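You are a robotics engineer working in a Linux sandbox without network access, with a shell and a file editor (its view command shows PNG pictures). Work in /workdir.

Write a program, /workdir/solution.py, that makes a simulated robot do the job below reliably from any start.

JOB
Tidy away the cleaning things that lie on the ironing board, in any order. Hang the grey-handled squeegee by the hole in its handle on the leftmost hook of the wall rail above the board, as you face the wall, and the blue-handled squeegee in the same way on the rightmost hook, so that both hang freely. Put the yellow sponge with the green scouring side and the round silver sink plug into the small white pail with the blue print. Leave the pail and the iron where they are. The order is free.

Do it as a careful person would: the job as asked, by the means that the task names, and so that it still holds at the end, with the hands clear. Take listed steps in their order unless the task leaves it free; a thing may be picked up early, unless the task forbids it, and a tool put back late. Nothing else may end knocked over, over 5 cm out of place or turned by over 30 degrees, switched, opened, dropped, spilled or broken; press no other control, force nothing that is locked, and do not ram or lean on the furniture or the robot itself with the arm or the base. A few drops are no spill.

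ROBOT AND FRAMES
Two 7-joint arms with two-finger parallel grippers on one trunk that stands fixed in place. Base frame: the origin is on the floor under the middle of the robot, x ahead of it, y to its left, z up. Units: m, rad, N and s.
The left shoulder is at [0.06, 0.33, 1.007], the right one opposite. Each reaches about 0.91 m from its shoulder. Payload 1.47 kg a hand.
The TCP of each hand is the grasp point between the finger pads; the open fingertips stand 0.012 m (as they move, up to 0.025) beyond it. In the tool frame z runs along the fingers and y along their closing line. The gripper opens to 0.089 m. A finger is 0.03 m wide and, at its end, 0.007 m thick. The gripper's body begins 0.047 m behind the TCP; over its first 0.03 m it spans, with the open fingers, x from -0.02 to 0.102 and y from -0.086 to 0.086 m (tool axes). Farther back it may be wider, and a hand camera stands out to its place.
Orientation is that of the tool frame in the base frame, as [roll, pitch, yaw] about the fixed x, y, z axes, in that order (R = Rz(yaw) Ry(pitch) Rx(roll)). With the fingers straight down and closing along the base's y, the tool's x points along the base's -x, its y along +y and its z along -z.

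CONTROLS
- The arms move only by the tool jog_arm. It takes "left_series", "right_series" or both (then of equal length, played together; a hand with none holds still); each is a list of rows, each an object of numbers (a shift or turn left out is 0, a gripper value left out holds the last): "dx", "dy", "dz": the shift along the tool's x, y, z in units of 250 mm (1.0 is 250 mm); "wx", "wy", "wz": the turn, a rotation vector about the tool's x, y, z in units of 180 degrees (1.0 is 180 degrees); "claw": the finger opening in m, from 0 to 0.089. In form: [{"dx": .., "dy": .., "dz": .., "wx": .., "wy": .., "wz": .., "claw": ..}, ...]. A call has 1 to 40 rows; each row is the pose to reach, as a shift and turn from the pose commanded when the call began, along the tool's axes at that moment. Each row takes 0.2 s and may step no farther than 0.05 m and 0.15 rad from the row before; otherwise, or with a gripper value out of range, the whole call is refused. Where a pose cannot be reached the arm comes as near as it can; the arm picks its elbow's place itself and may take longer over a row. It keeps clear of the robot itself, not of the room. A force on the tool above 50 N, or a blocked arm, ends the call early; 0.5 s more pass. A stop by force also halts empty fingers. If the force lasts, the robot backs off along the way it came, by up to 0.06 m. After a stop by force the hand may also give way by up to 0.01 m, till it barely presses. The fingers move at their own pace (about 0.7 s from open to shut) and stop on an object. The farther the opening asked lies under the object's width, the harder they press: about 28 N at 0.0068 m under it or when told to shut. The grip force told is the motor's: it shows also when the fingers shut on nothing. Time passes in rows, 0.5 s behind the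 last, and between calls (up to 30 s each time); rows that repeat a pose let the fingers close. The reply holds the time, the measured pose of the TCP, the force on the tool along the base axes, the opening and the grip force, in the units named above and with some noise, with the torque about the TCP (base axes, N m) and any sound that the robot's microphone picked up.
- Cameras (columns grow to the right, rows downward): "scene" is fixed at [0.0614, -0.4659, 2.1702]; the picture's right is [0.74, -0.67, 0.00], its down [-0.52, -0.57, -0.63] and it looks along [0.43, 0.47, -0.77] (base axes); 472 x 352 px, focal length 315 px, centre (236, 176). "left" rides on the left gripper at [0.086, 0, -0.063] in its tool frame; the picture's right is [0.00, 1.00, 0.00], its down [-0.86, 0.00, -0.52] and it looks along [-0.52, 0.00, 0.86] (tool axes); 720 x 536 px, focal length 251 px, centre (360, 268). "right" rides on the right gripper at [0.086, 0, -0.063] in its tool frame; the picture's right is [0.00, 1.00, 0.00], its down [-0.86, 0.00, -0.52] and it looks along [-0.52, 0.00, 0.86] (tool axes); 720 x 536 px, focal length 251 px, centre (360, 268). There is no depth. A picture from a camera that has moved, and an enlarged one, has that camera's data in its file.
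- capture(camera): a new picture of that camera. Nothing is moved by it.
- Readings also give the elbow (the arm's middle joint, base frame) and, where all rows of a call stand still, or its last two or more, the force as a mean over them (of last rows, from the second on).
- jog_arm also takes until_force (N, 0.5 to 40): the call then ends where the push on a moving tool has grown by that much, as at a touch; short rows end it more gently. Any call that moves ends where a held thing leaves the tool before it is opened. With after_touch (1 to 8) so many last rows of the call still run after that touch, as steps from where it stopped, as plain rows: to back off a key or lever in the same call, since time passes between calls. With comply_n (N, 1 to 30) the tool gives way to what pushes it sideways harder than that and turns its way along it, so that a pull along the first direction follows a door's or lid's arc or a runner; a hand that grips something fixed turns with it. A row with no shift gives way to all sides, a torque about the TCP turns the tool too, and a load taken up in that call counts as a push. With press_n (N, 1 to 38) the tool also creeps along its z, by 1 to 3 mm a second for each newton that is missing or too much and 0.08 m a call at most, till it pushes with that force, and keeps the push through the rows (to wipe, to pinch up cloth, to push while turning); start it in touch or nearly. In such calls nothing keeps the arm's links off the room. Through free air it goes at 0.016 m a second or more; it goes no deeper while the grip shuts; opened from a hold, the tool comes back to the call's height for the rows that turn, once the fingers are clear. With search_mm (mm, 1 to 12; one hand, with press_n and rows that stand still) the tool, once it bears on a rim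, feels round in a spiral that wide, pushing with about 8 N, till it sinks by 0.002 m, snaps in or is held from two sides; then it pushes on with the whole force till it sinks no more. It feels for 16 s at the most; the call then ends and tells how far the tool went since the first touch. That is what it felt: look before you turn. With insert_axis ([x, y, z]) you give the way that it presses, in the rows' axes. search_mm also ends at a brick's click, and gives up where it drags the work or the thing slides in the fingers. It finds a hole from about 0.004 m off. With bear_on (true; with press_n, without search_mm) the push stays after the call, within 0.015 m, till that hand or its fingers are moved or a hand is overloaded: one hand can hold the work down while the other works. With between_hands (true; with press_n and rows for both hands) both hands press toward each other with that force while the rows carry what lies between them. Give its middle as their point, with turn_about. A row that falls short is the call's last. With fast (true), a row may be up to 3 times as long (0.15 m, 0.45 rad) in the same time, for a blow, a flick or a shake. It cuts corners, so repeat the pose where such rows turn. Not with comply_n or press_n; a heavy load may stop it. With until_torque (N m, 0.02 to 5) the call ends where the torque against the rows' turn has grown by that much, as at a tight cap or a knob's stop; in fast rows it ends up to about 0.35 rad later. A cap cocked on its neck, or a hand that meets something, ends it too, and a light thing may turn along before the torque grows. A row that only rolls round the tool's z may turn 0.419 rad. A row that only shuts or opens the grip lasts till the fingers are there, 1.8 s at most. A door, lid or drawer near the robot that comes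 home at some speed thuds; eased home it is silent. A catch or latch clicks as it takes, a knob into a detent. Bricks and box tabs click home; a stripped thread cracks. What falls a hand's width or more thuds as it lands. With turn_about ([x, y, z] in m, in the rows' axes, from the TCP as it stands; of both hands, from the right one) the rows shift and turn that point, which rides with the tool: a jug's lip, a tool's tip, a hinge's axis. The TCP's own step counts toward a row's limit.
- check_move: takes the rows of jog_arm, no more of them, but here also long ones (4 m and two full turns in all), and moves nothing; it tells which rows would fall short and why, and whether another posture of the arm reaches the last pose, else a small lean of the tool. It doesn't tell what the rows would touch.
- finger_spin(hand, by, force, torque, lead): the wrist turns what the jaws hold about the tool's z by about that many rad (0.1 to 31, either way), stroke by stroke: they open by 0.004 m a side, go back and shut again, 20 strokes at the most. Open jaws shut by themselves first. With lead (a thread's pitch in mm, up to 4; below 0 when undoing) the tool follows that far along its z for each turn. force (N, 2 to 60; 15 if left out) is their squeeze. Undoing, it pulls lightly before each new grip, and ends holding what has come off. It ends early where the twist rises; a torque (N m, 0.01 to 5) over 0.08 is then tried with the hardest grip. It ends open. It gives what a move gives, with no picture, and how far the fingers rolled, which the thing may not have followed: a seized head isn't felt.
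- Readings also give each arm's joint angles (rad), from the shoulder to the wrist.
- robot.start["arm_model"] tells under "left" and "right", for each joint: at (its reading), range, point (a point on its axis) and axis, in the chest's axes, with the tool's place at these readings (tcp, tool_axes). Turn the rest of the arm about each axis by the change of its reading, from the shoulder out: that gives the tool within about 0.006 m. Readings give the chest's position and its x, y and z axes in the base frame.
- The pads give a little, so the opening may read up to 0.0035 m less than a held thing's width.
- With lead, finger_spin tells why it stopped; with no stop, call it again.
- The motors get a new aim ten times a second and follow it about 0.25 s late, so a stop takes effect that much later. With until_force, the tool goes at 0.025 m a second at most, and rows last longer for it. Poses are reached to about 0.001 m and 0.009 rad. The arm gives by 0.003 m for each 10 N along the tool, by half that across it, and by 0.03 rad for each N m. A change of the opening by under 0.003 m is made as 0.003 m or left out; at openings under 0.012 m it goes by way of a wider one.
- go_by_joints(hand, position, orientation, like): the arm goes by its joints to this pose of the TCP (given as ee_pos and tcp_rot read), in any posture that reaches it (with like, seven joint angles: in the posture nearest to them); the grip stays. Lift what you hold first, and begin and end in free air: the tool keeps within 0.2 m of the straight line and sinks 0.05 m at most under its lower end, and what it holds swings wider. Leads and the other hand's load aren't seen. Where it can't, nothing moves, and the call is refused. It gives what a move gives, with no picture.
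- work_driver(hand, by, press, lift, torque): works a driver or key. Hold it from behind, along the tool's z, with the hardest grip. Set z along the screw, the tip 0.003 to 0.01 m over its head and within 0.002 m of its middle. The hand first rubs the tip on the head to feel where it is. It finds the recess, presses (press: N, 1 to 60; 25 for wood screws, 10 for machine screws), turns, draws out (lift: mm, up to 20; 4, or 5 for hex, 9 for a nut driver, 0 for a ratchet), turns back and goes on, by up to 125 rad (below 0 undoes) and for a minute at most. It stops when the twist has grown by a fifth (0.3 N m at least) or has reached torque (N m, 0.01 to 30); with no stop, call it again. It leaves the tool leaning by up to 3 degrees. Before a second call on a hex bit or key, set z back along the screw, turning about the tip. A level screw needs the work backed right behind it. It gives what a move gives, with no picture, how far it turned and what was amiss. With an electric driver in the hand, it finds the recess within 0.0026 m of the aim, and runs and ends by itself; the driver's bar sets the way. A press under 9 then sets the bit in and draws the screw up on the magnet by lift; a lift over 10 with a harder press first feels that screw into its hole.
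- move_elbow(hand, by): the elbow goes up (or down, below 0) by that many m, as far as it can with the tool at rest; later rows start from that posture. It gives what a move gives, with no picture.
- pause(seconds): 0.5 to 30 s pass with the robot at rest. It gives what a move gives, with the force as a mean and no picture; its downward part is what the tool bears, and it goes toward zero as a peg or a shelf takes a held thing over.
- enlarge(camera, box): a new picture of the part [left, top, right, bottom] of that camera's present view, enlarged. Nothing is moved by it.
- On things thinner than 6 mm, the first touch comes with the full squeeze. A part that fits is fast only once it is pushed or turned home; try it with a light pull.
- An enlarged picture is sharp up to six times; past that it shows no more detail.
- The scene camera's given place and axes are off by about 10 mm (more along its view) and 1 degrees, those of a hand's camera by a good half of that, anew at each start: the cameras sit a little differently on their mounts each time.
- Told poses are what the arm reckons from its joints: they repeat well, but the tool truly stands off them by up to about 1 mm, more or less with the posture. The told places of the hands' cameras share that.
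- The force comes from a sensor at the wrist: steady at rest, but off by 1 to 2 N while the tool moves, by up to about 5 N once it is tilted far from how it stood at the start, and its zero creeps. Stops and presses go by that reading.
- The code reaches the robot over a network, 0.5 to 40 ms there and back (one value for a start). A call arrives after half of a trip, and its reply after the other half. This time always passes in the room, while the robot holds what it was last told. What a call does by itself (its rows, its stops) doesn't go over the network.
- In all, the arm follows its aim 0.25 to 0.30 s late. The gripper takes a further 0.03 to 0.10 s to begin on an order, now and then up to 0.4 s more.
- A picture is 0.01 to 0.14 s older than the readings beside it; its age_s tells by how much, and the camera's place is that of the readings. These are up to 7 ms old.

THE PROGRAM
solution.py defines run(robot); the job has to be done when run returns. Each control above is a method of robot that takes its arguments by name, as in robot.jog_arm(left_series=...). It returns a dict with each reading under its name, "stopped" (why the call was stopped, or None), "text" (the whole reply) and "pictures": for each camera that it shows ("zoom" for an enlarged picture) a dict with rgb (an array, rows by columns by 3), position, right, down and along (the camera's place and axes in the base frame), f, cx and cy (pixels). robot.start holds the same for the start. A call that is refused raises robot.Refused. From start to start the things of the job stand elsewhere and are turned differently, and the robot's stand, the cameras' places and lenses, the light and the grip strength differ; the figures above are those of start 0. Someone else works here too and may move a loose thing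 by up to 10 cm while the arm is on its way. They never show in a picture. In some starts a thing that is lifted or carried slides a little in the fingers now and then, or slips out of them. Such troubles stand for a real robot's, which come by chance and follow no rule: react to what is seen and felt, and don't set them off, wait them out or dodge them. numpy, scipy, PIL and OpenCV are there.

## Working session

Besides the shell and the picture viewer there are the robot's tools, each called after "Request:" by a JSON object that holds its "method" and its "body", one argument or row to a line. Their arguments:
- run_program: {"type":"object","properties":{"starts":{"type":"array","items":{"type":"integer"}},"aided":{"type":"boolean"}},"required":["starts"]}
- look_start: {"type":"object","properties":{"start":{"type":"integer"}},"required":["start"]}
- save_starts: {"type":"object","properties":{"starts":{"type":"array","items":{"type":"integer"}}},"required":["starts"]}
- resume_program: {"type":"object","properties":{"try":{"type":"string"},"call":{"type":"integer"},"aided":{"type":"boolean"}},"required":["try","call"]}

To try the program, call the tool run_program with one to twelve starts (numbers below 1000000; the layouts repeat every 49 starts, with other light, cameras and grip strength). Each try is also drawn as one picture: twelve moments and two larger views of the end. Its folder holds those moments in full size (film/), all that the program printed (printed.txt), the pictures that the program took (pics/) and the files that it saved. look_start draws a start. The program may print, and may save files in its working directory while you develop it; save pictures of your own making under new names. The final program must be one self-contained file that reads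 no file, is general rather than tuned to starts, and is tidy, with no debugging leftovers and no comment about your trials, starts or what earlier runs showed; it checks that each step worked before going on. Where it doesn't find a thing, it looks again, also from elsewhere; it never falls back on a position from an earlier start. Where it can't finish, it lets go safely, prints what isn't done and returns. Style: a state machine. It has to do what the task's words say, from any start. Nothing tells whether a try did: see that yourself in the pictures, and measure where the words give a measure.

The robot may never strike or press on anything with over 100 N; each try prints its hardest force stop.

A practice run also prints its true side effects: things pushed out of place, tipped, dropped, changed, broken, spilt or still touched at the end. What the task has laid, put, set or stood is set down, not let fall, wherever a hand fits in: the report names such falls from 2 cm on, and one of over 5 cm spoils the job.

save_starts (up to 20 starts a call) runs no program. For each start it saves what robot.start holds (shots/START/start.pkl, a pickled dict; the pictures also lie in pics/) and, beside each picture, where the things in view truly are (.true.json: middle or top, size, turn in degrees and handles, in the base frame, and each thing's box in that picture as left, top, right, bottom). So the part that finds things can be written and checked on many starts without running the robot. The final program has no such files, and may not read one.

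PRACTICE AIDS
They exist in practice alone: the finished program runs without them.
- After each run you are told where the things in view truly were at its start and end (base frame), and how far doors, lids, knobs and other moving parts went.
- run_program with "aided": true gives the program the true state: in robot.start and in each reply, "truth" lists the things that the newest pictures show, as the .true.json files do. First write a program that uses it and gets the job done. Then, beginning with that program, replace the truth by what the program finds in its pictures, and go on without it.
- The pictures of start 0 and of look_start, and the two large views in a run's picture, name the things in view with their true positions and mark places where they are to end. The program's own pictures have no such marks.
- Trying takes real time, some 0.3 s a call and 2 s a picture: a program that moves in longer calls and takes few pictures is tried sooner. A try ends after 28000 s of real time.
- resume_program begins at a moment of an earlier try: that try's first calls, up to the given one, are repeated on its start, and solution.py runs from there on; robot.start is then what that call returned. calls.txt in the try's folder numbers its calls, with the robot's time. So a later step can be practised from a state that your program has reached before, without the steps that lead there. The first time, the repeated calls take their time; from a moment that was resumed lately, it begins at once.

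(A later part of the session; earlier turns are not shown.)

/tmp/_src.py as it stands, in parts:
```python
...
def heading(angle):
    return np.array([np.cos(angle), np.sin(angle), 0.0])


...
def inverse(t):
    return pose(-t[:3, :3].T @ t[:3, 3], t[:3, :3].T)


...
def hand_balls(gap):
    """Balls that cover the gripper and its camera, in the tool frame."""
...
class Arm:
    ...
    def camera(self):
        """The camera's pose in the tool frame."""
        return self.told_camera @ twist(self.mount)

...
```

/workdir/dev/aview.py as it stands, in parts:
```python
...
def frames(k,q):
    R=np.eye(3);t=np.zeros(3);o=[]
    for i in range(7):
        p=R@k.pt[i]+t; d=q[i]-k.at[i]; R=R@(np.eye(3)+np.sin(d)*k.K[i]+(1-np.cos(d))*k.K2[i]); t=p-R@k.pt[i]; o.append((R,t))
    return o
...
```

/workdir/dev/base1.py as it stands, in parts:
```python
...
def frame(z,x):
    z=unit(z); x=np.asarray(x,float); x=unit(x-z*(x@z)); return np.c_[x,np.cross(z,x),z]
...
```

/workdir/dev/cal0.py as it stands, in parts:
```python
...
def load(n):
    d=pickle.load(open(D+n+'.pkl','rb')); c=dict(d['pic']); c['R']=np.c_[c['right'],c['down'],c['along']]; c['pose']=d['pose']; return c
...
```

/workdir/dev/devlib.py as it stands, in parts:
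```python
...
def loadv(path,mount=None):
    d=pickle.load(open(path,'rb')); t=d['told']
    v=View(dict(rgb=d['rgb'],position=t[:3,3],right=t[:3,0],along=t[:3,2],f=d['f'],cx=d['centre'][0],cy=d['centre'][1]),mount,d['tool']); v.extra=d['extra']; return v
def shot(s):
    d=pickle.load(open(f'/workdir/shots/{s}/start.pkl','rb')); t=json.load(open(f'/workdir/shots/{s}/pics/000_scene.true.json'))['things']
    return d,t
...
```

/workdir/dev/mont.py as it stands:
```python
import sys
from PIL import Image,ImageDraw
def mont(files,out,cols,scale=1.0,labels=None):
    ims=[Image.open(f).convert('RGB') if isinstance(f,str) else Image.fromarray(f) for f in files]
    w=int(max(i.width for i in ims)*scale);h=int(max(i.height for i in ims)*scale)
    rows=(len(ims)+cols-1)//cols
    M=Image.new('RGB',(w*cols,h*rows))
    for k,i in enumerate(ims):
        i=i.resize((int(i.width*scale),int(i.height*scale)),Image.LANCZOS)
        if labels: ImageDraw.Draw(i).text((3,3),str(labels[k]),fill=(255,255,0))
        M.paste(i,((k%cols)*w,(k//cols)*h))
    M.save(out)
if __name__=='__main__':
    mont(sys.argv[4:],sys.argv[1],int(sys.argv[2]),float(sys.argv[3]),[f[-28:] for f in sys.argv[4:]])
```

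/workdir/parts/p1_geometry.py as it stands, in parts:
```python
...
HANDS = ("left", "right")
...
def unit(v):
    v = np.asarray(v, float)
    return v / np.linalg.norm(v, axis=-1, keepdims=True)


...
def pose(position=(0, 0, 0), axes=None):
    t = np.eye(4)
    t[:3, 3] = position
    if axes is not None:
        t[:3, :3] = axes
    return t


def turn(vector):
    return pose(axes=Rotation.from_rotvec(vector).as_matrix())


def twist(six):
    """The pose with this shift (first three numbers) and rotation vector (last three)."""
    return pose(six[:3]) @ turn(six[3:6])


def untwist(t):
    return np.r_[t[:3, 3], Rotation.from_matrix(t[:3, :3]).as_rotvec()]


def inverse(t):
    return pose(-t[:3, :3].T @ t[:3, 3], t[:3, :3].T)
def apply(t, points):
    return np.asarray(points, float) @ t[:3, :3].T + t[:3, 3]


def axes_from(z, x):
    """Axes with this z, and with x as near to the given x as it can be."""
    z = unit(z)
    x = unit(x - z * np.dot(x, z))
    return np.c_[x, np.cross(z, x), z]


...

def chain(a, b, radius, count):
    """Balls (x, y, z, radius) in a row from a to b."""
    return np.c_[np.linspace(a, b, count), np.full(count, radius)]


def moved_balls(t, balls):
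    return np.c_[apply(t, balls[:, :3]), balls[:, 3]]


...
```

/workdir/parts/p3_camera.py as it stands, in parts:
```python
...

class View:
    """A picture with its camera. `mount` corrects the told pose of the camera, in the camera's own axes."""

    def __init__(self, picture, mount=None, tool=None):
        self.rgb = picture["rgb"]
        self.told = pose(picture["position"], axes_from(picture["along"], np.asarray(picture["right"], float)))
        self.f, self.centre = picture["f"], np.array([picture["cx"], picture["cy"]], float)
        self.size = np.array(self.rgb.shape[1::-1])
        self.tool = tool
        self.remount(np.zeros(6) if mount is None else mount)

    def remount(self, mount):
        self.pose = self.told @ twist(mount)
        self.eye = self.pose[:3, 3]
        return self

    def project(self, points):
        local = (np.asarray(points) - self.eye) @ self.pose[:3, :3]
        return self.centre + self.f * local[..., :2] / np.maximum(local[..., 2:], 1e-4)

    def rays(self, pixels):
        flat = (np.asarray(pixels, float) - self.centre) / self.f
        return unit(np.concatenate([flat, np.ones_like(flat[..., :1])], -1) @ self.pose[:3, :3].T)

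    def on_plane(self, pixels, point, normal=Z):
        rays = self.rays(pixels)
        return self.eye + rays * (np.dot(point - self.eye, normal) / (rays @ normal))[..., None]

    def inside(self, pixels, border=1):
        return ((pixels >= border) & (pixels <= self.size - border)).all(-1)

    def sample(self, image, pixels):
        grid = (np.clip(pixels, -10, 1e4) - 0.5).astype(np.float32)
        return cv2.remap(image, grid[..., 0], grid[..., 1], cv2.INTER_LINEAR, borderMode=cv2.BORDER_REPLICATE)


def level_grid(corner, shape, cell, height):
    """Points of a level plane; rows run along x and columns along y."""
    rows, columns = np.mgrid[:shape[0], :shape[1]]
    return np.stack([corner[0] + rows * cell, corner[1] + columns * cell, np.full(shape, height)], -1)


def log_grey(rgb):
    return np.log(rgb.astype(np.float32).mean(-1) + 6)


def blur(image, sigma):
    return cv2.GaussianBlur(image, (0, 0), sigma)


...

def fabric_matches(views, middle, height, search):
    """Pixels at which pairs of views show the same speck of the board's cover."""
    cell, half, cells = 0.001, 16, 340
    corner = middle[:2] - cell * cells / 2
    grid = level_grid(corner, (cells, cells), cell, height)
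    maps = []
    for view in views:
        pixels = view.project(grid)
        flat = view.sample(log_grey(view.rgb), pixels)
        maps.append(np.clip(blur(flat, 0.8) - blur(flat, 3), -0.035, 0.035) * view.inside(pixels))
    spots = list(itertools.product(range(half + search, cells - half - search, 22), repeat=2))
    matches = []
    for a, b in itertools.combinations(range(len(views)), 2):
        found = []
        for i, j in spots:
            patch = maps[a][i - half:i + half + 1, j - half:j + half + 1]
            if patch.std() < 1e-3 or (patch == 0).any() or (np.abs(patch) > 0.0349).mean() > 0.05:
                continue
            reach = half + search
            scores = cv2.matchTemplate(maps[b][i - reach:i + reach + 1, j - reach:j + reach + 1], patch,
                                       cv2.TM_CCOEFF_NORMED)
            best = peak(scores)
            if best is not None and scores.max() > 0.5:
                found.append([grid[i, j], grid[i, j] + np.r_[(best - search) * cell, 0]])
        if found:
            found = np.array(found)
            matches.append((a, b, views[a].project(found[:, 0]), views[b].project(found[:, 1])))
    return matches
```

View /workdir/view/a.png

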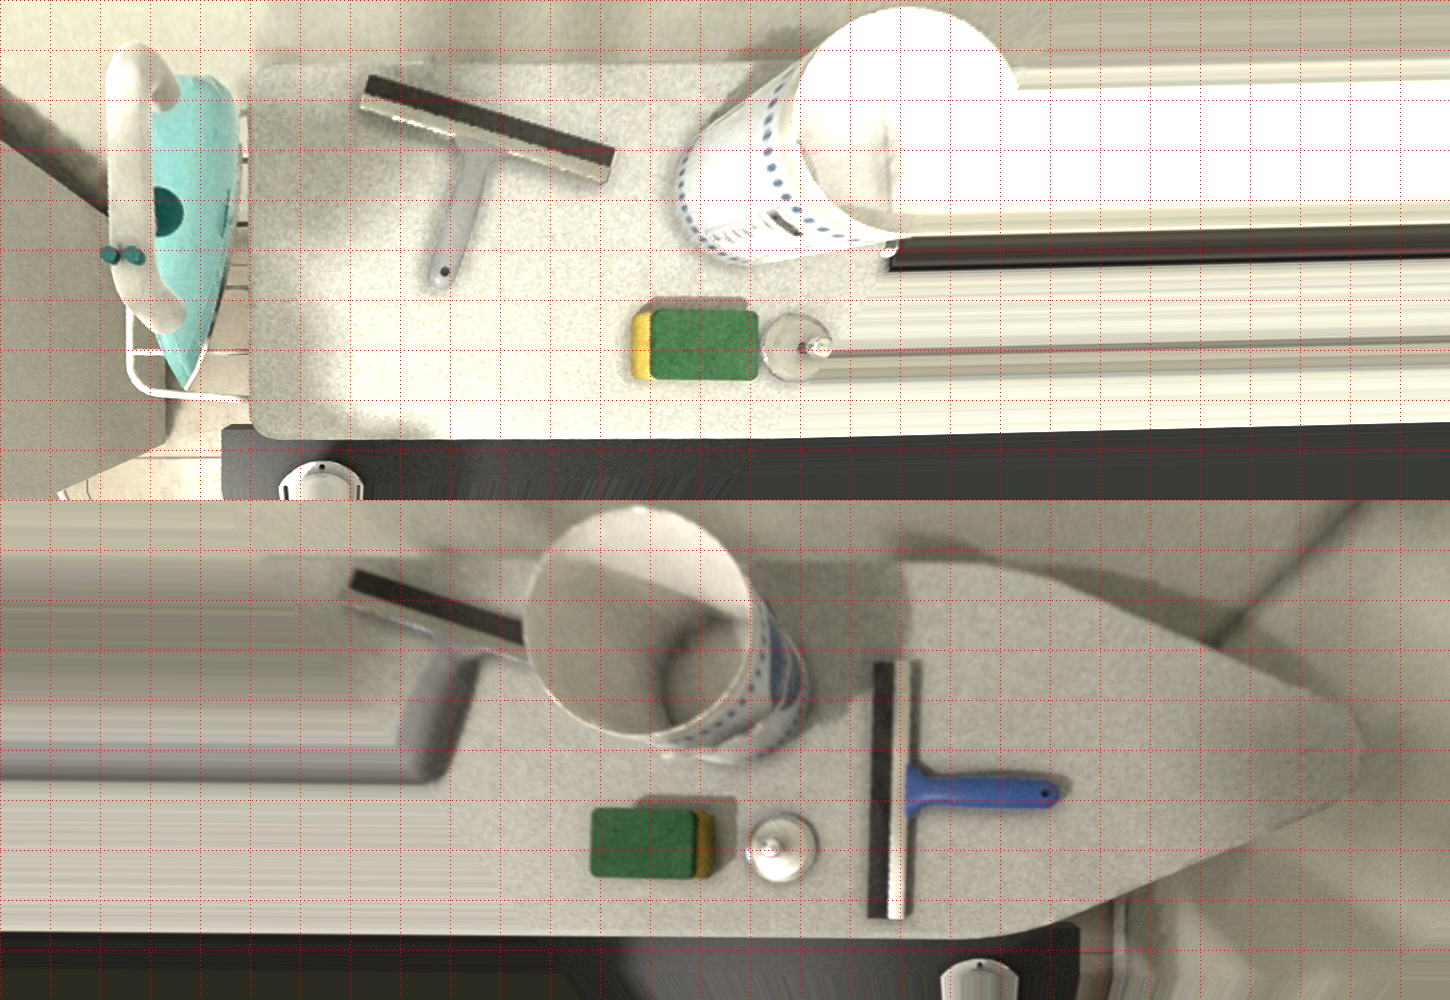

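```bash
cd /workdir && python3 - <<'EOF'
s=open('parts/p3_camera.py').read()
old=s[s.index('class View:'):s.index('def log_grey')]
new='''class View:
    """A picture with its camera. `mount` corrects the told pose of the camera, in the camera's own axes."""

    def __init__(self, picture, mount=None):
        self.rgb = picture["rgb"]
        self.told = pose(picture["position"], axes_from(picture["along"], np.asarray(picture["right"], float)))
        self.f, self.centre = picture["f"], np.array([picture["cx"], picture["cy"]], float)
        self.size = np.array(self.rgb.shape[1::-1])
        self.clear = np.ones(self.rgb.shape[:2], np.uint8)
        self.blurred = {}
        self.remount(np.zeros(6) if mount is None else mount)

    def remount(self, mount):
        self.pose = self.told @ twist(mount)
        self.eye = self.pose[:3, 3]
        return self

    def depth(self, points):
        return (points - self.eye) @ self.pose[:3, 2]

    def project(self, points):
        local = (np.asarray(points) - self.eye) @ self.pose[:3, :3]
        return self.centre + self.f * local[..., :2] / np.maximum(local[..., 2:], 1e-4)

    def rays(self, pixels):
        flat = (np.asarray(pixels, float) - self.centre) / self.f
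        return unit(np.concatenate([flat, np.ones_like(flat[..., :1])], -1) @ self.pose[:3, :3].T)

    def on_plane(self, pixels, height):
        rays = self.rays(pixels)
        return self.eye + rays * ((height - self.eye[2]) / rays[..., 2:])

    def hide(self, balls):
        """Marks what lies behind these balls as unseen."""
        for ball in balls[self.depth(balls[:, :3]) > balls[:, 3]]:
            ray = axes_from(ball[:3] - self.eye, self.pose[:3, 1])
            pixels = self.project(ball[:3] + ring(ball[3] + 0.002, 0, 12) @ ray.T)
            cv2.fillConvexPoly(self.clear, np.clip(pixels, -2e4, 2e4).astype(np.int32), 0)
        return self

    def sample(self, image, pixels, border=cv2.BORDER_REPLICATE):
        grid = (np.clip(pixels, -10, 1e4) - 0.5).astype(np.float32).reshape(-1, *pixels.shape[-2:])
        values = cv2.remap(image, grid, None, cv2.INTER_LINEAR, borderMode=border)
        return values.reshape(pixels.shape[:-1] + image.shape[2:])

    def sees(self, pixels):
        return self.sample(self.clear, pixels, cv2.BORDER_CONSTANT) > 0

    def shades(self, sigma):
        """The logarithm of the blurred colours: its steps do not depend on the brightness of the light."""
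        level = int(np.clip(round(2 * np.log2(sigma)), -2, 8))
        if level not in self.blurred:
            self.blurred[level] = np.log(blur(self.rgb.astype(np.float32), 2 ** (level / 2)) + 12)
        return self.blurred[level]


def plane_grid(frame, low, high, cell):
    """Points of the frame's xy plane; rows run along its x and columns along its y."""
    x, y = np.meshgrid(np.arange(low[0], high[0], cell), np.arange(low[1], high[1], cell), indexing="ij")
    return apply(frame, np.stack([x, y, np.zeros_like(x)], -1))


'''
s=s.replace(old,new)
s=s[:s.index('def log_grey')]+s[s.index('def blur'):]
s=s.replace('''def fabric_matches(views, middle, height, search):''','''def fabric_matches(views, patch_frame, search):''')
s=s.replace('''    cell, half, cells = 0.001, 16, 340
    corner = middle[:2] - cell * cells / 2
    grid = level_grid(corner, (cells, cells), cell, height)
''','''    cell, half = 0.001, 16
    grid = plane_grid(patch_frame, [-0.19, -0.22], [0.19, 0.22], cell)
''')
s=s.replace("view.sample(log_grey(view.rgb), pixels)","view.sample(view.shades(0.5).mean(-1), pixels)").replace("view.inside(pixels))","view.sees(pixels))")
s=s.replace("spots = list(itertools.product(range(half + search, cells - half - search, 22), repeat=2))","spots = list(itertools.product(*(range(half + search, cells - half - search, 24) for cells in grid.shape[:2])))")
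s=s.replace("grid[i, j] + np.r_[(best - search) * cell, 0]]","grid[i, j] + patch_frame[:3, :2] @ (best - search) * cell]")
open('parts/p3_camera.py','w').write(s)
s=open('parts/p1_geometry.py').read()
s=s.replace('''def chain(a, b''','''def level(position, angle):
    """The pose at this position that is turned only about the vertical."""
    return pose(position) @ turn(angle * Z)


def bearing(t):
    return float(np.arctan2(t[1, 0], t[0, 0]))


def ring(radius, height, count=24):
    """A closed, level polygon round the z axis."""
    angles = np.linspace(0, 2 * np.pi, count + 1)
    return np.c_[radius * np.cos(angles), radius * np.sin(angles), np.full(count + 1, height)]


def chain(a, b''')
open('parts/p1_geometry.py','w').write(s)
EOF
cat > parts/p4_outlines.py <<'EOF'


# ---------------------------------------------------------------- finding a known shape by its edges

class Outline:
    """The edges of a thing in its own frame, given as (corners, bulge, weight) for each line.

    A line with a bulge runs inside a rounded part, whose silhouette is seen that far to its right.
    """

    def __init__(self, step, *lines):
        points, tangents, bulges, weights = [], [], [], []
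        for corners, bulge, weight in lines:
            corners = np.asarray(corners, float)
            runs = np.diff(corners, axis=0)
            along = np.r_[0, np.cumsum(np.linalg.norm(runs, axis=1))]
            count = max(int(along[-1] / step), len(runs))
            at = (np.arange(count) + 0.5) * along[-1] / count
            points.append(np.stack([np.interp(at, along, column) for column in corners.T], 1))
            tangents.append(unit(runs)[np.searchsorted(along, at) - 1])
            bulges.append(np.full(count, bulge))
            weights.append(np.full(count, weight / count))
        self.points, self.tangents = np.vstack(points), np.vstack(tangents)
        self.bulges, self.weights = np.concatenate(bulges), np.concatenate(weights)
        self.weights /= self.weights.sum()

    def edges(self, view, frames, width):
        """For each pose and point: how surely the picture has an edge there (0 to 1), and whether it is in view."""
        axes = frames[:, :3, :3].transpose(0, 2, 1)
        points = self.points @ axes + frames[:, None, :3, 3]
        side = unit(np.cross(points - view.eye, self.tangents @ axes))
        scale = view.f / max(np.median(view.depth(points[0])), 0.05)
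        width = max(width, 0.8 / scale)
        image = view.shades(0.6 * width * scale)
        outer, inner = (view.project(points + side * (self.bulges[:, None] + offset)) for offset in (width, -width))
        step = np.linalg.norm(view.sample(image, outer) - view.sample(image, inner), axis=-1)
        return step / (step + EDGE_STEP), view.sees(outer) & view.sees(inner)

    def score(self, views, frames, width):
        sure, seen = np.array([self.edges(view, frames, width) for view in views]).transpose(1, 0, 2, 3)
        share = seen / np.maximum(seen.sum(0), 1)
        return ((sure * share).sum(0) + UNSEEN_EDGE * ~seen.any(0)) @ self.weights

    def fit(self, views, frame, spread, finest, rounds=14):
        """The pose near the frame that fits the pictures best; spread tells how far each of its six numbers may be off."""
        random = np.random.default_rng(0)
        spread = np.asarray(spread, float)
        widths = np.geomspace(max(0.6 * spread[:3].max(), finest), finest, rounds - 4)
        mean, cover = np.zeros(6), np.eye(6)
        for width in np.r_[widths, [finest] * 4]:
            trials = mean + random.normal(size=(180, 6)) @ np.linalg.cholesky(cover + 1e-9 * np.eye(6)).T
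            trials[0] = mean
            scores = self.score(views, frame @ twist(trials * spread), width) - 0.002 * (trials ** 2).sum(1)
            best = trials[np.argsort(-scores)[:18]]
            mean, cover = best.mean(0), 0.25 * cover + 0.9 * np.cov(best.T)
        return frame @ twist(mean * spread)

    def quality(self, views, frame, width):
        """By how much the edges stand out at this pose above those at poses beside it."""
        shifts = np.vstack([np.zeros(3), np.random.default_rng(0).normal(size=(24, 3)) * 6 * width])
        scores = self.score(views, np.array([pose(shift) @ frame for shift in shifts]), width)
        return scores[0] - np.median(scores[1:])

    def seek(self, views, frame, low, high, cell, angles, count, normal=Z):
        """Likely poses, the best first, within this part of the frame's plane and turned by one of the angles."""
        flat = self.points + self.bulges[:, None] * unit(np.cross(self.tangents, normal) + 1e-9)
        rim = int(np.linalg.norm(flat[:, :2], axis=1).max() / cell) + 2
        height = self.weights @ flat[:, 2]
        grid = plane_grid(frame @ pose(height * Z), np.subtract(low, rim * cell), np.add(high, rim * cell), cell)
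        maps = edge_maps(views, grid, cell)
        rows, columns = np.subtract(grid.shape[:2], 2 * rim)
        scores = np.zeros((len(angles), rows, columns), np.float32)
        for total, angle in zip(scores, angles):
            cells = np.round(apply(turn(angle * Z), flat)[:, :2] / cell).astype(int) + rim
            runs = np.round((np.arctan2(self.tangents[:, 1], self.tangents[:, 0]) + angle) / np.pi * 8).astype(int) % 8
            for (i, j), run, weight in zip(cells, runs, self.weights):
                total += np.float32(weight) * maps[run, i:i + rows, j:j + columns]
        found = []
        for _ in range(count):
            k, i, j = np.unravel_index(scores.argmax(), scores.shape)
            found.append((scores[k, i, j], frame @ level([low[0] + i * cell, low[1] + j * cell, 0], angles[k])))
            alike = np.cos(np.asarray(angles) - angles[k]) > 0.9
            scores[alike, max(i - 6, 0):i + 7, max(j - 6, 0):j + 7] = -1
        return found


EDGE_STEP = 0.15
UNSEEN_EDGE = 0.2


def edge_maps(views, grid, cell):
    """For eight directions: how surely an edge runs that way at each point of the grid."""
    total, weights = np.zeros((8,) + grid.shape[:2], np.float32), np.full(grid.shape[:2], 1e-3, np.float32)
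    for view in views:
        pixels = view.project(grid)
        distance = np.linalg.norm(grid - view.eye, axis=-1)
        seen = cv2.erode(view.sees(pixels).astype(np.uint8), np.ones((3, 3)))
        if not seen.any():
            continue
        flat = view.sample(view.shades(0.45 * cell * view.f / np.median(distance[seen > 0])), pixels)
        down, across = (cv2.Sobel(flat, -1, dx, dy) / 4 for dx, dy in ((0, 1), (1, 0)))
        steps = np.array([np.linalg.norm(across * np.cos(a) - down * np.sin(a), axis=-1)
                          for a in np.arange(8) * np.pi / 8])
        sure = steps / (steps + EDGE_STEP)
        weight = (seen / distance ** 2).astype(np.float32)
        total += weight * (sure - 0.7 * np.roll(sure, 4, 0))
        weights += weight
    return total / weights
EOF
cat > parts/p5_shapes.py <<'EOF'


# ---------------------------------------------------------------- the shapes of the things

def mirrored(half):
    """A line and its mirror image across the x axis, joined."""
    half = np.array(half, float)
    return np.vstack([half * [1, -1, 1], half[::-1]])


# The board's frame: on its top, at the middle of its square end; x points to the wall and y to the left.
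BOARD_HEIGHT_GUESS = 0.88
BOARD_ALONG = np.array([0, 0.008, 0.03, 0.72, 0.80, 0.90, 1.0, 1.08, 1.107, 1.117])
BOARD_HALF_WIDTH = np.array([0.16, 0.181, 0.189, 0.189, 0.175, 0.136, 0.093, 0.058, 0.04, 0.015])
BOARD = Outline(0.02, (np.c_[np.r_[BOARD_HALF_WIDTH, -BOARD_HALF_WIDTH[::-1], BOARD_HALF_WIDTH[0]],
                             -np.r_[BOARD_ALONG, BOARD_ALONG[::-1], 0], np.full(21, -0.004)], 0, 1))

# A squeegee's frame: in the middle of its hole; x points away from the blade and z along the hole.
SQUEEGEE_HEIGHT = 0.012
HANDLE_EDGE = mirrored([[-0.108, 0.0051, 0], [-0.08, 0.0062, 0], [-0.05, 0.0068, 0], [-0.02, 0.006, 0], [0.0, 0.0053, 0],
                        [0.004, 0.0045, 0], [0.0068, 0.002, 0]])
HOLE_RIM = ring(0.0045, 0.011, 12)
BLADE = [([[-0.1655, -0.125, 0], [-0.1655, 0.125, 0]], 0, 2), ([[-0.146, -0.125, 0], [-0.146, 0.125, 0]], 0, 2),
         ([[-0.129, 0.03, 0], [-0.129, 0.125, 0]], 0, 0.4), ([[-0.129, -0.03, 0], [-0.129, -0.125, 0]], 0, 0.4),
         ([[-0.165, 0.125, 0], [-0.135, 0.125, 0]], 0, 0.7), ([[-0.165, -0.125, 0], [-0.135, -0.125, 0]], 0, 0.7)]
SQUEEGEE = Outline(0.007, (HANDLE_EDGE, 0.008, 3), (HOLE_RIM, 0, 0.8), *BLADE)

# Plug and pail have their frames under their middles.
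PLUG = Outline(0.005, (ring(0.0332, 0.005), 0, 3), (ring(0.006, 0.022, 12), 0.004, 1))
PAIL_RADIUS, PAIL_HEIGHT = 0.081, 0.115
PAIL = Outline(0.006, (ring(PAIL_RADIUS, PAIL_HEIGHT), 0, 1))
EOF
python3 - <<'EOF'
s=open('/workdir/parts/p1_geometry.py').read()
old=s[s.index('def twist(six)'):s.index('def untwist')]
s=s.replace(old,'''def twist(six):
    """The pose with this shift (first three numbers) and rotation vector (last three); also for many at once."""
    six = np.asarray(six, float)
    t = np.zeros(six.shape[:-1] + (4, 4))
    t[..., :3, :3] = Rotation.from_rotvec(six[..., 3:]).as_matrix()
    t[..., :3, 3], t[..., 3, 3] = six[..., :3], 1
    return t


''')
open('/workdir/parts/p1_geometry.py','w').write(s)
s=open('/workdir/dev/devlib.py').read()
s=s.replace("cy=d['centre'][1]),mount,d['tool']); v.extra=d['extra']; return v","cy=d['centre'][1]),d.get('mount') if mount is None else mount); v.extra=d['extra']; v.tool=d.get('tool'); v.clear=d.get('clear',v.clear); return v")
s+='''
def alltruth(s):
    T={}
    for cam in('scene','left','right'):
        for x in json.load(open(f'/workdir/shots/{s}/pics/000_{cam}.true.json'))['things']:
            T.setdefault(x['name'],{})[tuple(x.get('centre',x.get('top')))]=x
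    return {k:list(v.values()) for k,v in T.items()}
def startviews(d):
    out=[]
    for h in HANDS:
        T=pose(d[h+'_ee_pos'],Rotation.from_euler('xyz',d[h+'_tcp_rot']).as_matrix())
        out.append(View(d['pictures'][h]).hide(moved_balls(T,hand_balls(0.089)[:-3])))
    return out
def draw(view,outline,frame,im=None,col=(255,0,0)):
    im=view.rgb.copy() if im is None else im
    p=apply(frame,outline.points); side=unit(np.cross(p-view.eye,outline.tangents@frame[:3,:3].T))
    for u in view.project(p+side*outline.bulges[:,None]):
        if np.abs(u).max()<5000: cv2.circle(im,(int(u[0]),int(u[1])),1,col,-1)
    return im
'''
open('/workdir/dev/devlib.py','w').write(s)
EOF
cat > dev/t_board.py <<'EOF'
import sys; sys.path.insert(0,'/workdir/dev')
from devlib import *
from multiprocessing import Pool
def one(s):
    cv2.setNumThreads(1)
    d,_=shot(s); T=alltruth(s); V=startviews(d); t=time.time()
    c=BOARD.seek(V,pose(BOARD_HEIGHT_GUESS*Z),[0.0,-0.3],[1.1,0.9],0.012,np.radians(np.arange(-60,61,2)),3)
    B=BOARD.fit(V,c[0][1],[0.015,0.015,0.01,0,0,0.02],0.004)
    b=T.get('ironing board'); i=T.get('iron')
    ref=apply(level(b[0]['centre'],np.radians(b[0]['yaw']+90)),[0,0.493,0]) if b else apply(level(i[0]['centre'],np.radians(i[0]['yaw'])),[0,-0.066,0]) if i else None
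    return f"{s} {[round(float(x[0]),2) for x in c]} {B[:3,3].round(3)} {np.degrees(bearing(B)):.1f} err {None if ref is None else (B[:2,3]-ref[:2]).round(3)} {'b' if b else ''} q {BOARD.quality(V,B,0.004):.2f} {time.time()-t:.1f}s"
print(os.cpu_count())
with Pool(os.cpu_count()) as p: print('\n'.join(p.map(one,range(49))))
EOF
OMP_NUM_THREADS=1 python3 dev/t_board.py
```

```text
2
0 [0.47, 0.32, 0.31] [0.403 0.59  0.874] 0.7 err None  q 0.35 0.3s
1 [0.46, 0.35, 0.34] [0.347 0.465 0.875] 0.1 err [-0.005  0.002]  q 0.40 0.2s
2 [0.46, 0.29, 0.28] [0.476 0.467 0.88 ] 0.0 err [-0.005  0.004]  q 0.39 0.2s
3 [0.41, 0.33, 0.3] [0.472 0.547 0.871] -0.9 err None  q 0.34 0.2s
4 [0.41, 0.31, 0.28] [0.451 0.408 0.874] 0.5 err [-0.009 -0.001]  q 0.34 0.2s
5 [0.47, 0.38, 0.36] [0.365 0.412 0.876] 0.3 err [ 0.001 -0.001]  q 0.43 0.2s
6 [0.51, 0.36, 0.33] [0.359 0.577 0.879] 0.2 err None  q 0.49 0.3s
7 [0.4, 0.29, 0.28] [0.502 0.422 0.872] 0.7 err [-0.008 -0.003]  q 0.32 0.3s
8 [0.42, 0.3, 0.29] [0.403 0.513 0.871] 0.8 err [-0.007 -0.   ]  q 0.29 0.2s
9 [0.44, 0.28, 0.27] [0.46  0.478 0.873] 0.2 err [-0.     0.003]  q 0.40 0.2s
10 [0.43, 0.32, 0.3] [0.41  0.473 0.879] -0.2 err [ 0.    -0.006]  q 0.34 0.3s
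11 [0.41, 0.33, 0.33] [0.36  0.403 0.874] -0.1 err [ 0.013 -0.01 ]  q 0.31 0.3s
12 [0.5, 0.34, 0.3] [0.358 0.564 0.879] 0.0 err None  q 0.46 0.2s
13 [0.45, 0.3, 0.29] [0.505 0.642 0.874] -0.2 err None  q 0.33 0.2s
14 [0.41, 0.3, 0.27] [0.511 0.461 0.866] 0.0 err [0.001 0.01 ]  q 0.29 0.3s
15 [0.43, 0.32, 0.3] [0.4   0.438 0.878] 0.6 err [-0.01   0.004]  q 0.34 0.3s
16 [0.48, 0.36, 0.32] [0.417 0.644 0.872] -0.6 err None  q 0.41 0.3s
17 [0.44, 0.3, 0.3] [0.455 0.501 0.88 ] 0.4 err [-0.005  0.007]  q 0.35 0.2s
18 [0.38, 0.31, 0.3] [0.828 0.061 0.886] -44.4 err [0.008 0.013] b q 0.21 0.3s
19 [0.41, 0.27, 0.26] [0.6   0.438 0.881] 0.3 err None  q 0.26 0.5s
20 [0.42, 0.29, 0.28] [0.537 0.42  0.892] -1.0 err [0.001 0.007]  q 0.36 0.4s
21 [0.45, 0.28, 0.27] [0.456 0.509 0.874] 0.8 err [-0.004 -0.001]  q 0.38 0.3s
22 [0.46, 0.33, 0.31] [0.41  0.518 0.877] -0.3 err [-0.003  0.005]  q 0.36 0.3s
23 [0.45, 0.33, 0.29] [0.504 0.485 0.877] 0.2 err None  q 0.34 0.2s
24 [0.51, 0.37, 0.33] [0.371 0.564 0.878] 0.6 err None  q 0.47 0.2s
25 [0.44, 0.31, 0.3] [0.412 0.356 0.875] 0.1 err [0.002 0.007]  q 0.32 0.2s
26 [0.51, 0.33, 0.3] [0.353 0.51  0.873] 0.8 err [-0.008 -0.003]  q 0.47 0.5s
27 [0.42, 0.29, 0.28] [0.46  0.421 0.885] -0.4 err [-0.    -0.003]  q 0.26 0.2s
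28 [0.51, 0.33, 0.32] [0.347 0.573 0.874] 0.3 err None  q 0.46 0.5s
29 [0.5, 0.37, 0.32] [0.409 0.587 0.874] 0.0 err None  q 0.41 0.4s
30 [0.49, 0.36, 0.34] [0.367 0.42  0.875] 0.8 err [-0.009  0.007]  q 0.38 0.3s
31 [0.47, 0.36, 0.33] [0.42  0.607 0.874] -0.7 err None  q 0.40 0.3s
32 [0.5, 0.33, 0.33] [0.355 0.567 0.882] -0.5 err None  q 0.45 0.3s
33 [0.45, 0.31, 0.3] [0.448 0.507 0.889] 0.9 err [-0.012  0.003]  q 0.34 0.3s
34 [0.47, 0.38, 0.33] [0.375 0.415 0.871] 0.4 err [-0.004  0.002]  q 0.42 0.3s
35 [0.51, 0.36, 0.33] [0.36  0.563 0.876] -0.1 err None  q 0.42 0.6s
36 [0.5, 0.38, 0.35] [0.362 0.505 0.874] -0.0 err [-0.    -0.008]  q 0.46 0.4s
37 [0.48, 0.33, 0.31] [0.358 0.56  0.874] 0.3 err None  q 0.41 0.8s
38 [0.51, 0.34, 0.33] [0.405 0.552 0.88 ] -0.0 err None  q 0.40 1.0s
39 [0.46, 0.37, 0.33] [0.356 0.399 0.876] -0.1 err [-0.004 -0.003]  q 0.40 0.5s
40 [0.49, 0.34, 0.3] [0.453 0.594 0.885] 0.4 err None  q 0.39 0.3s
41 [0.37, 0.28, 0.28] [0.896 0.249 0.871] -44.8 err None  q 0.26 0.5s
42 [0.43, 0.29, 0.28] [0.478 0.469 0.885] -0.7 err [0.001 0.006]  q 0.32 0.3s
43 [0.42, 0.32, 0.31] [0.403 0.403 0.875] 0.8 err [-0.007 -0.001]  q 0.28 0.3s
44 [0.5, 0.34, 0.32] [0.398 0.556 0.882] 0.4 err None  q 0.39 0.6s
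45 [0.48, 0.3, 0.29] [0.398 0.549 0.887] 0.5 err None  q 0.32 0.3s
46 [0.51, 0.35, 0.33] [0.362 0.501 0.872] -0.2 err [-0.001 -0.012]  q 0.46 0.2s
47 [0.48, 0.3, 0.3] [0.456 0.44  0.877] 0.2 err [-0.004  0.003]  q 0.37 0.3s
48 [0.46, 0.33, 0.31] [0.41  0.508 0.881] -0.5 err [ 0.    -0.006]  q 0.37 0.5s
```

```bash
cd /workdir && cat > dev/t_calsim.py <<'EOF'
import sys; sys.path.insert(0,'/workdir/dev')
from devlib import *
d,_=shot(39); pic=d['pictures']['right']; T0=pose(d['right_ee_pos'],Rotation.from_euler('xyz',d['right_tcp_rot']).as_matrix()); C=inverse(T0)@View(pic).told
def vp(eye,target,side):
    axes=axes_from(target-eye,side)@axes_from(C[:3,2],X).T; return pose(eye-axes@C[:3,3],axes)
def mk(T,m=None):
    c=T@C; return View(dict(pic,position=c[:3,3],right=c[:3,0],along=c[:3,2]),m)
rng=np.random.default_rng(0)
sets={'A':((180,31,.27,0),(180,0,.24,.06),(90,25,.26,-.04),(270,25,.26,.04),(180,15,.33,-.08)),
'B':((180,35,.26,0),(180,0,.22,.07),(90,35,.26,-.05),(270,35,.26,.05)),
'C':((180,40,.26,0),(180,-5,.22,.07),(90,0,.24,-.08),(0,35,.26,0),(270,35,.26,.05)),
'D':((180,40,.26,.07),(180,-5,.22,-.07),(0,0,.24,.07),(0,40,.26,-.07)),
'E':((180,40,.26,.07),(180,-5,.22,-.07),(90,35,.26,.07),(90,-5,.22,-.07),(270,35,.26,-.07),(270,-5,.22,.07)),
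'F':((180,40,.26,.07),(180,-5,.22,-.07),(90,30,.26,-.09),(0,0,.24,.07),(0,40,.26,-.07))}
for name,S in sets.items():
    Ts=[]
    for az,t,dist,dy in S:
        s=heading(np.radians(az)); t=np.radians(t); aim=np.array([0,dy,0.]); Ts.append(vp(aim+dist*(np.cos(t)*Z+np.sin(t)*s),aim,s))
    E=[]
    for it in range(25):
        P=np.c_[rng.uniform(-.16,.16,(60,2)),np.zeros(60)]
        tv=[mk(T@twist(np.r_[rng.normal(0,4e-4,3),rng.normal(0,1e-3,3)])) for T in Ts]; U=[v.project(P) for v in tv]; ok=[v.sees(u[None])[0] for v,u in zip(tv,U)]; V=[mk(T) for T in Ts]
        def f(x):
            W=[v.remount(x[:6]).on_plane(u,x[6]) for v,u in zip(V,U)]
            return np.concatenate([(W[a]-W[b])[ok[a]&ok[b],:2].ravel() for a,b in itertools.combinations(range(len(V)),2)])*1000
        x=least_squares(f,np.zeros(7),x_scale=0.01).x; tcp=apply(inverse(C),[0,0,0.02]); E.append(np.r_[x,apply(C@twist(x[:6]),tcp)-[0,0,0.02]])
    print(name,(np.sqrt((np.array(E)**2).mean(0))*1000).round(1))
EOF
python3 dev/t_calsim.py
```

```text
A [0.6 0.7 1.3 1.2 2.  3.3 1.1 0.6 0.4 1.3]
B [0.7 0.9 1.8 1.4 3.8 6.5 1.4 1.1 0.3 1.7]
C [0.4 0.5 1.6 1.1 1.9 4.7 0.9 0.7 0.2 1.5]
D [0.4 0.4 1.1 0.9 1.6 2.6 0.9 0.4 0.2 1.1]
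E [0.3 0.3 1.3 1.2 1.3 2.9 0.6 0.7 0.2 1.2]
F [0.4 0.3 0.9 0.8 1.8 3.1 0.8 0.4 0.2 0.9]
```

```bash
cd /workdir && cat > dev/meas4.py <<'EOF'
import sys; sys.path.insert(0,'/workdir/dev')
from devlib import *
from scipy.optimize import minimize
M=np.array([-5.8,1.1,7.0,-5.1,2.7,10.1])*1e-3
old=lambda n: View(pickle.load(open('runs/006_start39/'+n+'.pkl','rb'))['pic'],M)
V=[old(f'sq{i}w') for i in range(4)]+[loadv('runs/019_start39/sq0.pkl',M),loadv('runs/010_start39/held0z.pkl',M),loadv('runs/010_start39/held0.pkl',M)]
S=level([0.3134,-0.392,0.891],np.radians(-91))
print([apply(inverse(S),v.eye).round(3).tolist() for v in V])
def best(make,a,b,w=0.0005,views=V):
    sc=np.array([[np.mean([make(x,y).score([v],S[None],w)[0] for v in views]) for y in b] for x in a]); i,j=np.unravel_index(sc.argmax(),sc.shape); return round(a[i],4),round(b[j],4),round(sc.max(),2)
ar=lambda a,b,s=0.0005: np.arange(a,b,s)
print('hole u,n',best(lambda u,n:Outline(0.002,(ring(0.0045,n,12)+[u,0,0],0,1)),ar(-0.002,0.002),ar(0.007,0.014)))
print('hole y,r',best(lambda y,r:Outline(0.002,(ring(r,0.011,12)+[0,y,0],0,1)),ar(-0.002,0.002),ar(0.004,0.005,0.0001)))
for u0 in(-0.168,-0.148,-0.131):
    print('line',best(lambda u,n:Outline(0.004,([[u,-0.12,n],[u,-0.035,n]],0,1),([[u,0.035,n],[u,0.12,n]],0,1)),ar(u0-0.005,u0+0.005),ar(-0.012,0.008,0.001),0.0008))
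for sg in(1,-1): print('end',best(lambda y,n:Outline(0.003,([[-0.166,y*sg,n],[-0.15,y*sg,n]],0,1)),ar(0.12,0.13),ar(-0.012,0.004,0.002),0.0008))
for u in(0,-0.02,-0.04,-0.06,-0.08,-0.1):
    print('side',u,[best(lambda w,n:Outline(0.002,([[u-0.005,-w+b,n],[u+0.005,-w+b,n]],b,1),([[u+0.005,w-b,n],[u-0.005,w-b,n]],b,1)),ar(0.012,0.016,0.0002),ar(-0.003,0.005,0.001),0.0007) for b in(0.008,0.0105)])
for b in(0.004,0.006,0.008): print('tip',b,best(lambda u,n:Outline(0.001,([[u-b,-0.002,n],[u-b,0.002,n]],b,1)),ar(0.010,0.018),ar(-0.004,0.008,0.001),0.0007))
mont([draw(v,SQUEEGEE,S) for v in V[:6]],'view/a.png',3,0.7)
EOF
python3 dev/meas4.py
```

```text
[[0.002, -0.0, 0.164], [0.004, -0.096, 0.146], [0.091, 0.006, 0.136], [-0.011, 0.075, 0.155], [-0.079, 0.0, 0.25], [-0.073, 0.006, 0.118], [-0.073, 0.006, 0.118]]
hole u,n (np.float64(0.0), np.float64(0.011), np.float64(0.73))
hole y,r (np.float64(-0.001), np.float64(0.0041), np.float64(0.75))
line (np.float64(-0.168), np.float64(-0.005), np.float64(0.57))
line (np.float64(-0.1465), np.float64(-0.001), np.float64(0.58))
line (np.float64(-0.1305), np.float64(-0.009), np.float64(0.59))
end (np.float64(0.122), np.float64(-0.008), np.float64(0.28))
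end (np.float64(0.121), np.float64(-0.004), np.float64(0.41))
side 0 [(np.float64(0.0136), np.float64(0.001), np.float64(0.64)), (np.float64(0.0134), np.float64(0.001), np.float64(0.64))]
side -0.02 [(np.float64(0.0144), np.float64(0.002), np.float64(0.65)), (np.float64(0.0142), np.float64(0.002), np.float64(0.66))]
side -0.04 [(np.float64(0.0146), np.float64(0.002), np.float64(0.66)), (np.float64(0.0146), np.float64(0.002), np.float64(0.67))]
side -0.06 [(np.float64(0.0148), np.float64(0.002), np.float64(0.65)), (np.float64(0.0144), np.float64(0.002), np.float64(0.66))]
side -0.08 [(np.float64(0.014), np.float64(0.001), np.float64(0.58)), (np.float64(0.0138), np.float64(0.001), np.float64(0.58))]
side -0.1 [(np.float64(0.013), np.float64(0.0), np.float64(0.54)), (np.float64(0.0138), np.float64(-0.003), np.float64(0.54))]
tip 0.004 (np.float64(0.0145), np.float64(0.003), np.float64(0.7))
tip 0.006 (np.float64(0.0145), np.float64(0.003), np.float64(0.7))
tip 0.008 (np.float64(0.015), np.float64(0.001), np.float64(0.7))
```

View /workdir/view/a.png

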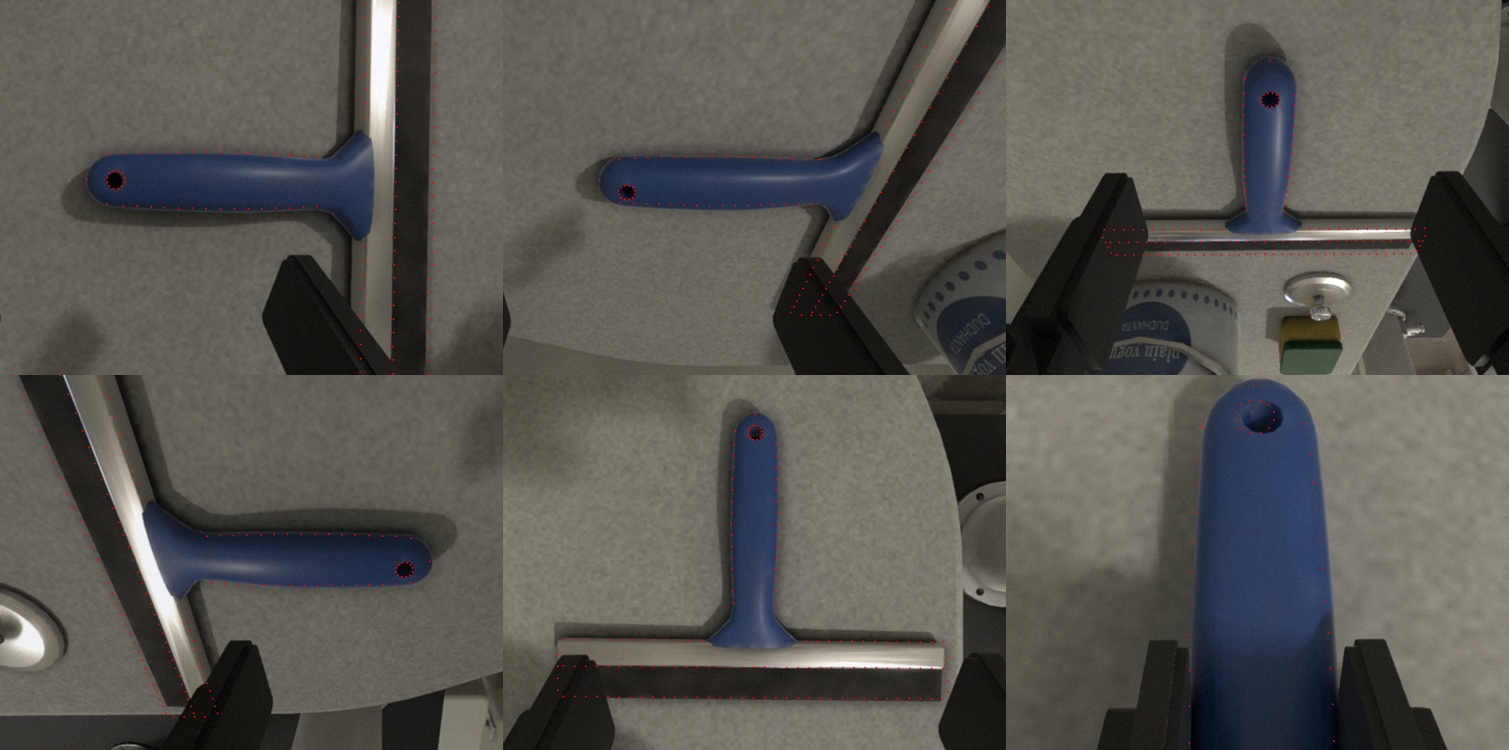

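```bash
cd /workdir && python3 - <<'EOF'
s=open('parts/p5_shapes.py').read()
old=s[s.index('SQUEEGEE_HEIGHT'):s.index('# Plug and pail')]
new='''SQUEEGEE_HEIGHT = 0.014
HANDLE_EDGE = mirrored([[-0.108, 0.005, -0.002], [-0.08, 0.0058, -0.001], [-0.06, 0.0065, 0], [-0.04, 0.0066, 0],
                        [-0.02, 0.0062, 0], [0.0, 0.0054, 0], [0.003, 0.0049, 0], [0.0053, 0.0034, 0], [0.0066, 0.0012, 0]])
HOLE_RIM = ring(0.0043, 0.009, 12)
BLADE_EDGES = [(np.array(line) * [1, side, 1], 0, weight) for side in (1, -1) for line, weight in (
    ([[-0.168, 0, -0.007], [-0.168, 0.123, -0.007]], 1), ([[-0.1465, 0, -0.003], [-0.1465, 0.123, -0.003]], 1),
    ([[-0.1305, 0.03, -0.01], [-0.1305, 0.123, -0.01]], 0.4), ([[-0.166, 0.123, -0.007], [-0.136, 0.123, -0.005]], 0.7))]
SQUEEGEE = Outline(0.007, (HANDLE_EDGE, 0.008, 3), (HOLE_RIM, 0, 0.8), *BLADE_EDGES)

'''
open('parts/p5_shapes.py','w').write(s.replace(old,new))
EOF
cat > dev/meas5.py <<'EOF'
import sys; sys.path.insert(0,'/workdir/dev')
from devlib import *
M=np.array([-5.8,1.1,7.0,-5.1,2.7,10.1])*1e-3; ML=np.array([0.3,-2.7,0.5,-3.7,14.4,-18.8])*1e-3
old=lambda n: View(pickle.load(open('runs/006_start39/'+n+'.pkl','rb'))['pic'],M)
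V=[old(f'hk{i}z') for i in(0,4,5,6)]; side=loadv('runs/010_start39/side.pkl',ML)
H=pose([0.59,-0.3006,1.555])
print([apply(inverse(H),v.eye).round(3).tolist() for v in V+[side]])
def grid(im,step):
    im=im.copy(); im[::step,::4]=(255,0,0);im[::4,::step]=(255,0,0); return im
ims=[]
for v in(side,V[1],V[2],V[3]):
    xx,zz=np.meshgrid(-0.025+np.arange(500)*0.000125,0.08-np.arange(720)*0.000125); ims.append(grid(v.sample(v.rgb,v.project(apply(H,np.stack([xx,0*xx,zz],-1)))),40))
def best(make,a,b,w=0.0004,views=V):
    sc=np.array([[np.mean([make(x,y).score([v],H[None],w)[0] for v in views]) for y in b] for x in a]); i,j=np.unravel_index(sc.argmax(),sc.shape); return float(round(a[i],4)),float(round(b[j],4)),float(round(sc.max(),2))
ar=lambda a,b,s=0.0005: np.arange(a,b,s)
wire=lambda l,r=0.002,st=0.002: Outline(st,(l,r,1),(l[::-1],r,1))
print('shank x,y',best(lambda x,y:wire([[x,y,0.01],[x,y,0.05]]),ar(0.012,0.018,0.00025),ar(-0.002,0.002,0.00025)))
print('shank r',best(lambda x,r:wire([[x,0,0.01],[x,0,0.05]],r),ar(0.013,0.017,0.00025),ar(0.0015,0.0025,0.0001)))
print('tip x,y',best(lambda x,y:wire([[x,y,0.008],[x,y,0.017]]),ar(-0.018,-0.012,0.00025),ar(-0.002,0.002,0.00025)))
W=[old(f'hk{i}') for i in(0,4,5,6)]+[side]
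print('rail',best(lambda x,z:wire([[x,0.01,z],[x,0.1,z]],0.007),ar(0.015,0.035),ar(0.05,0.07),0.001,W))
mont(ims,'view/a.png',4,0.78)
EOF
python3 dev/meas5.py
```

```text
[[-0.164, -0.005, -0.046], [-0.143, 0.035, 0.038], [-0.129, -0.091, 0.028], [-0.121, 0.101, 0.019], [-0.13, 0.26, -0.029]]
shank x,y (0.0138, -0.0002, 0.49)
shank r (0.0142, 0.0015, 0.54)
tip x,y (-0.015, -0.0002, 0.58)
rail (0.023, 0.054, 0.44)
```

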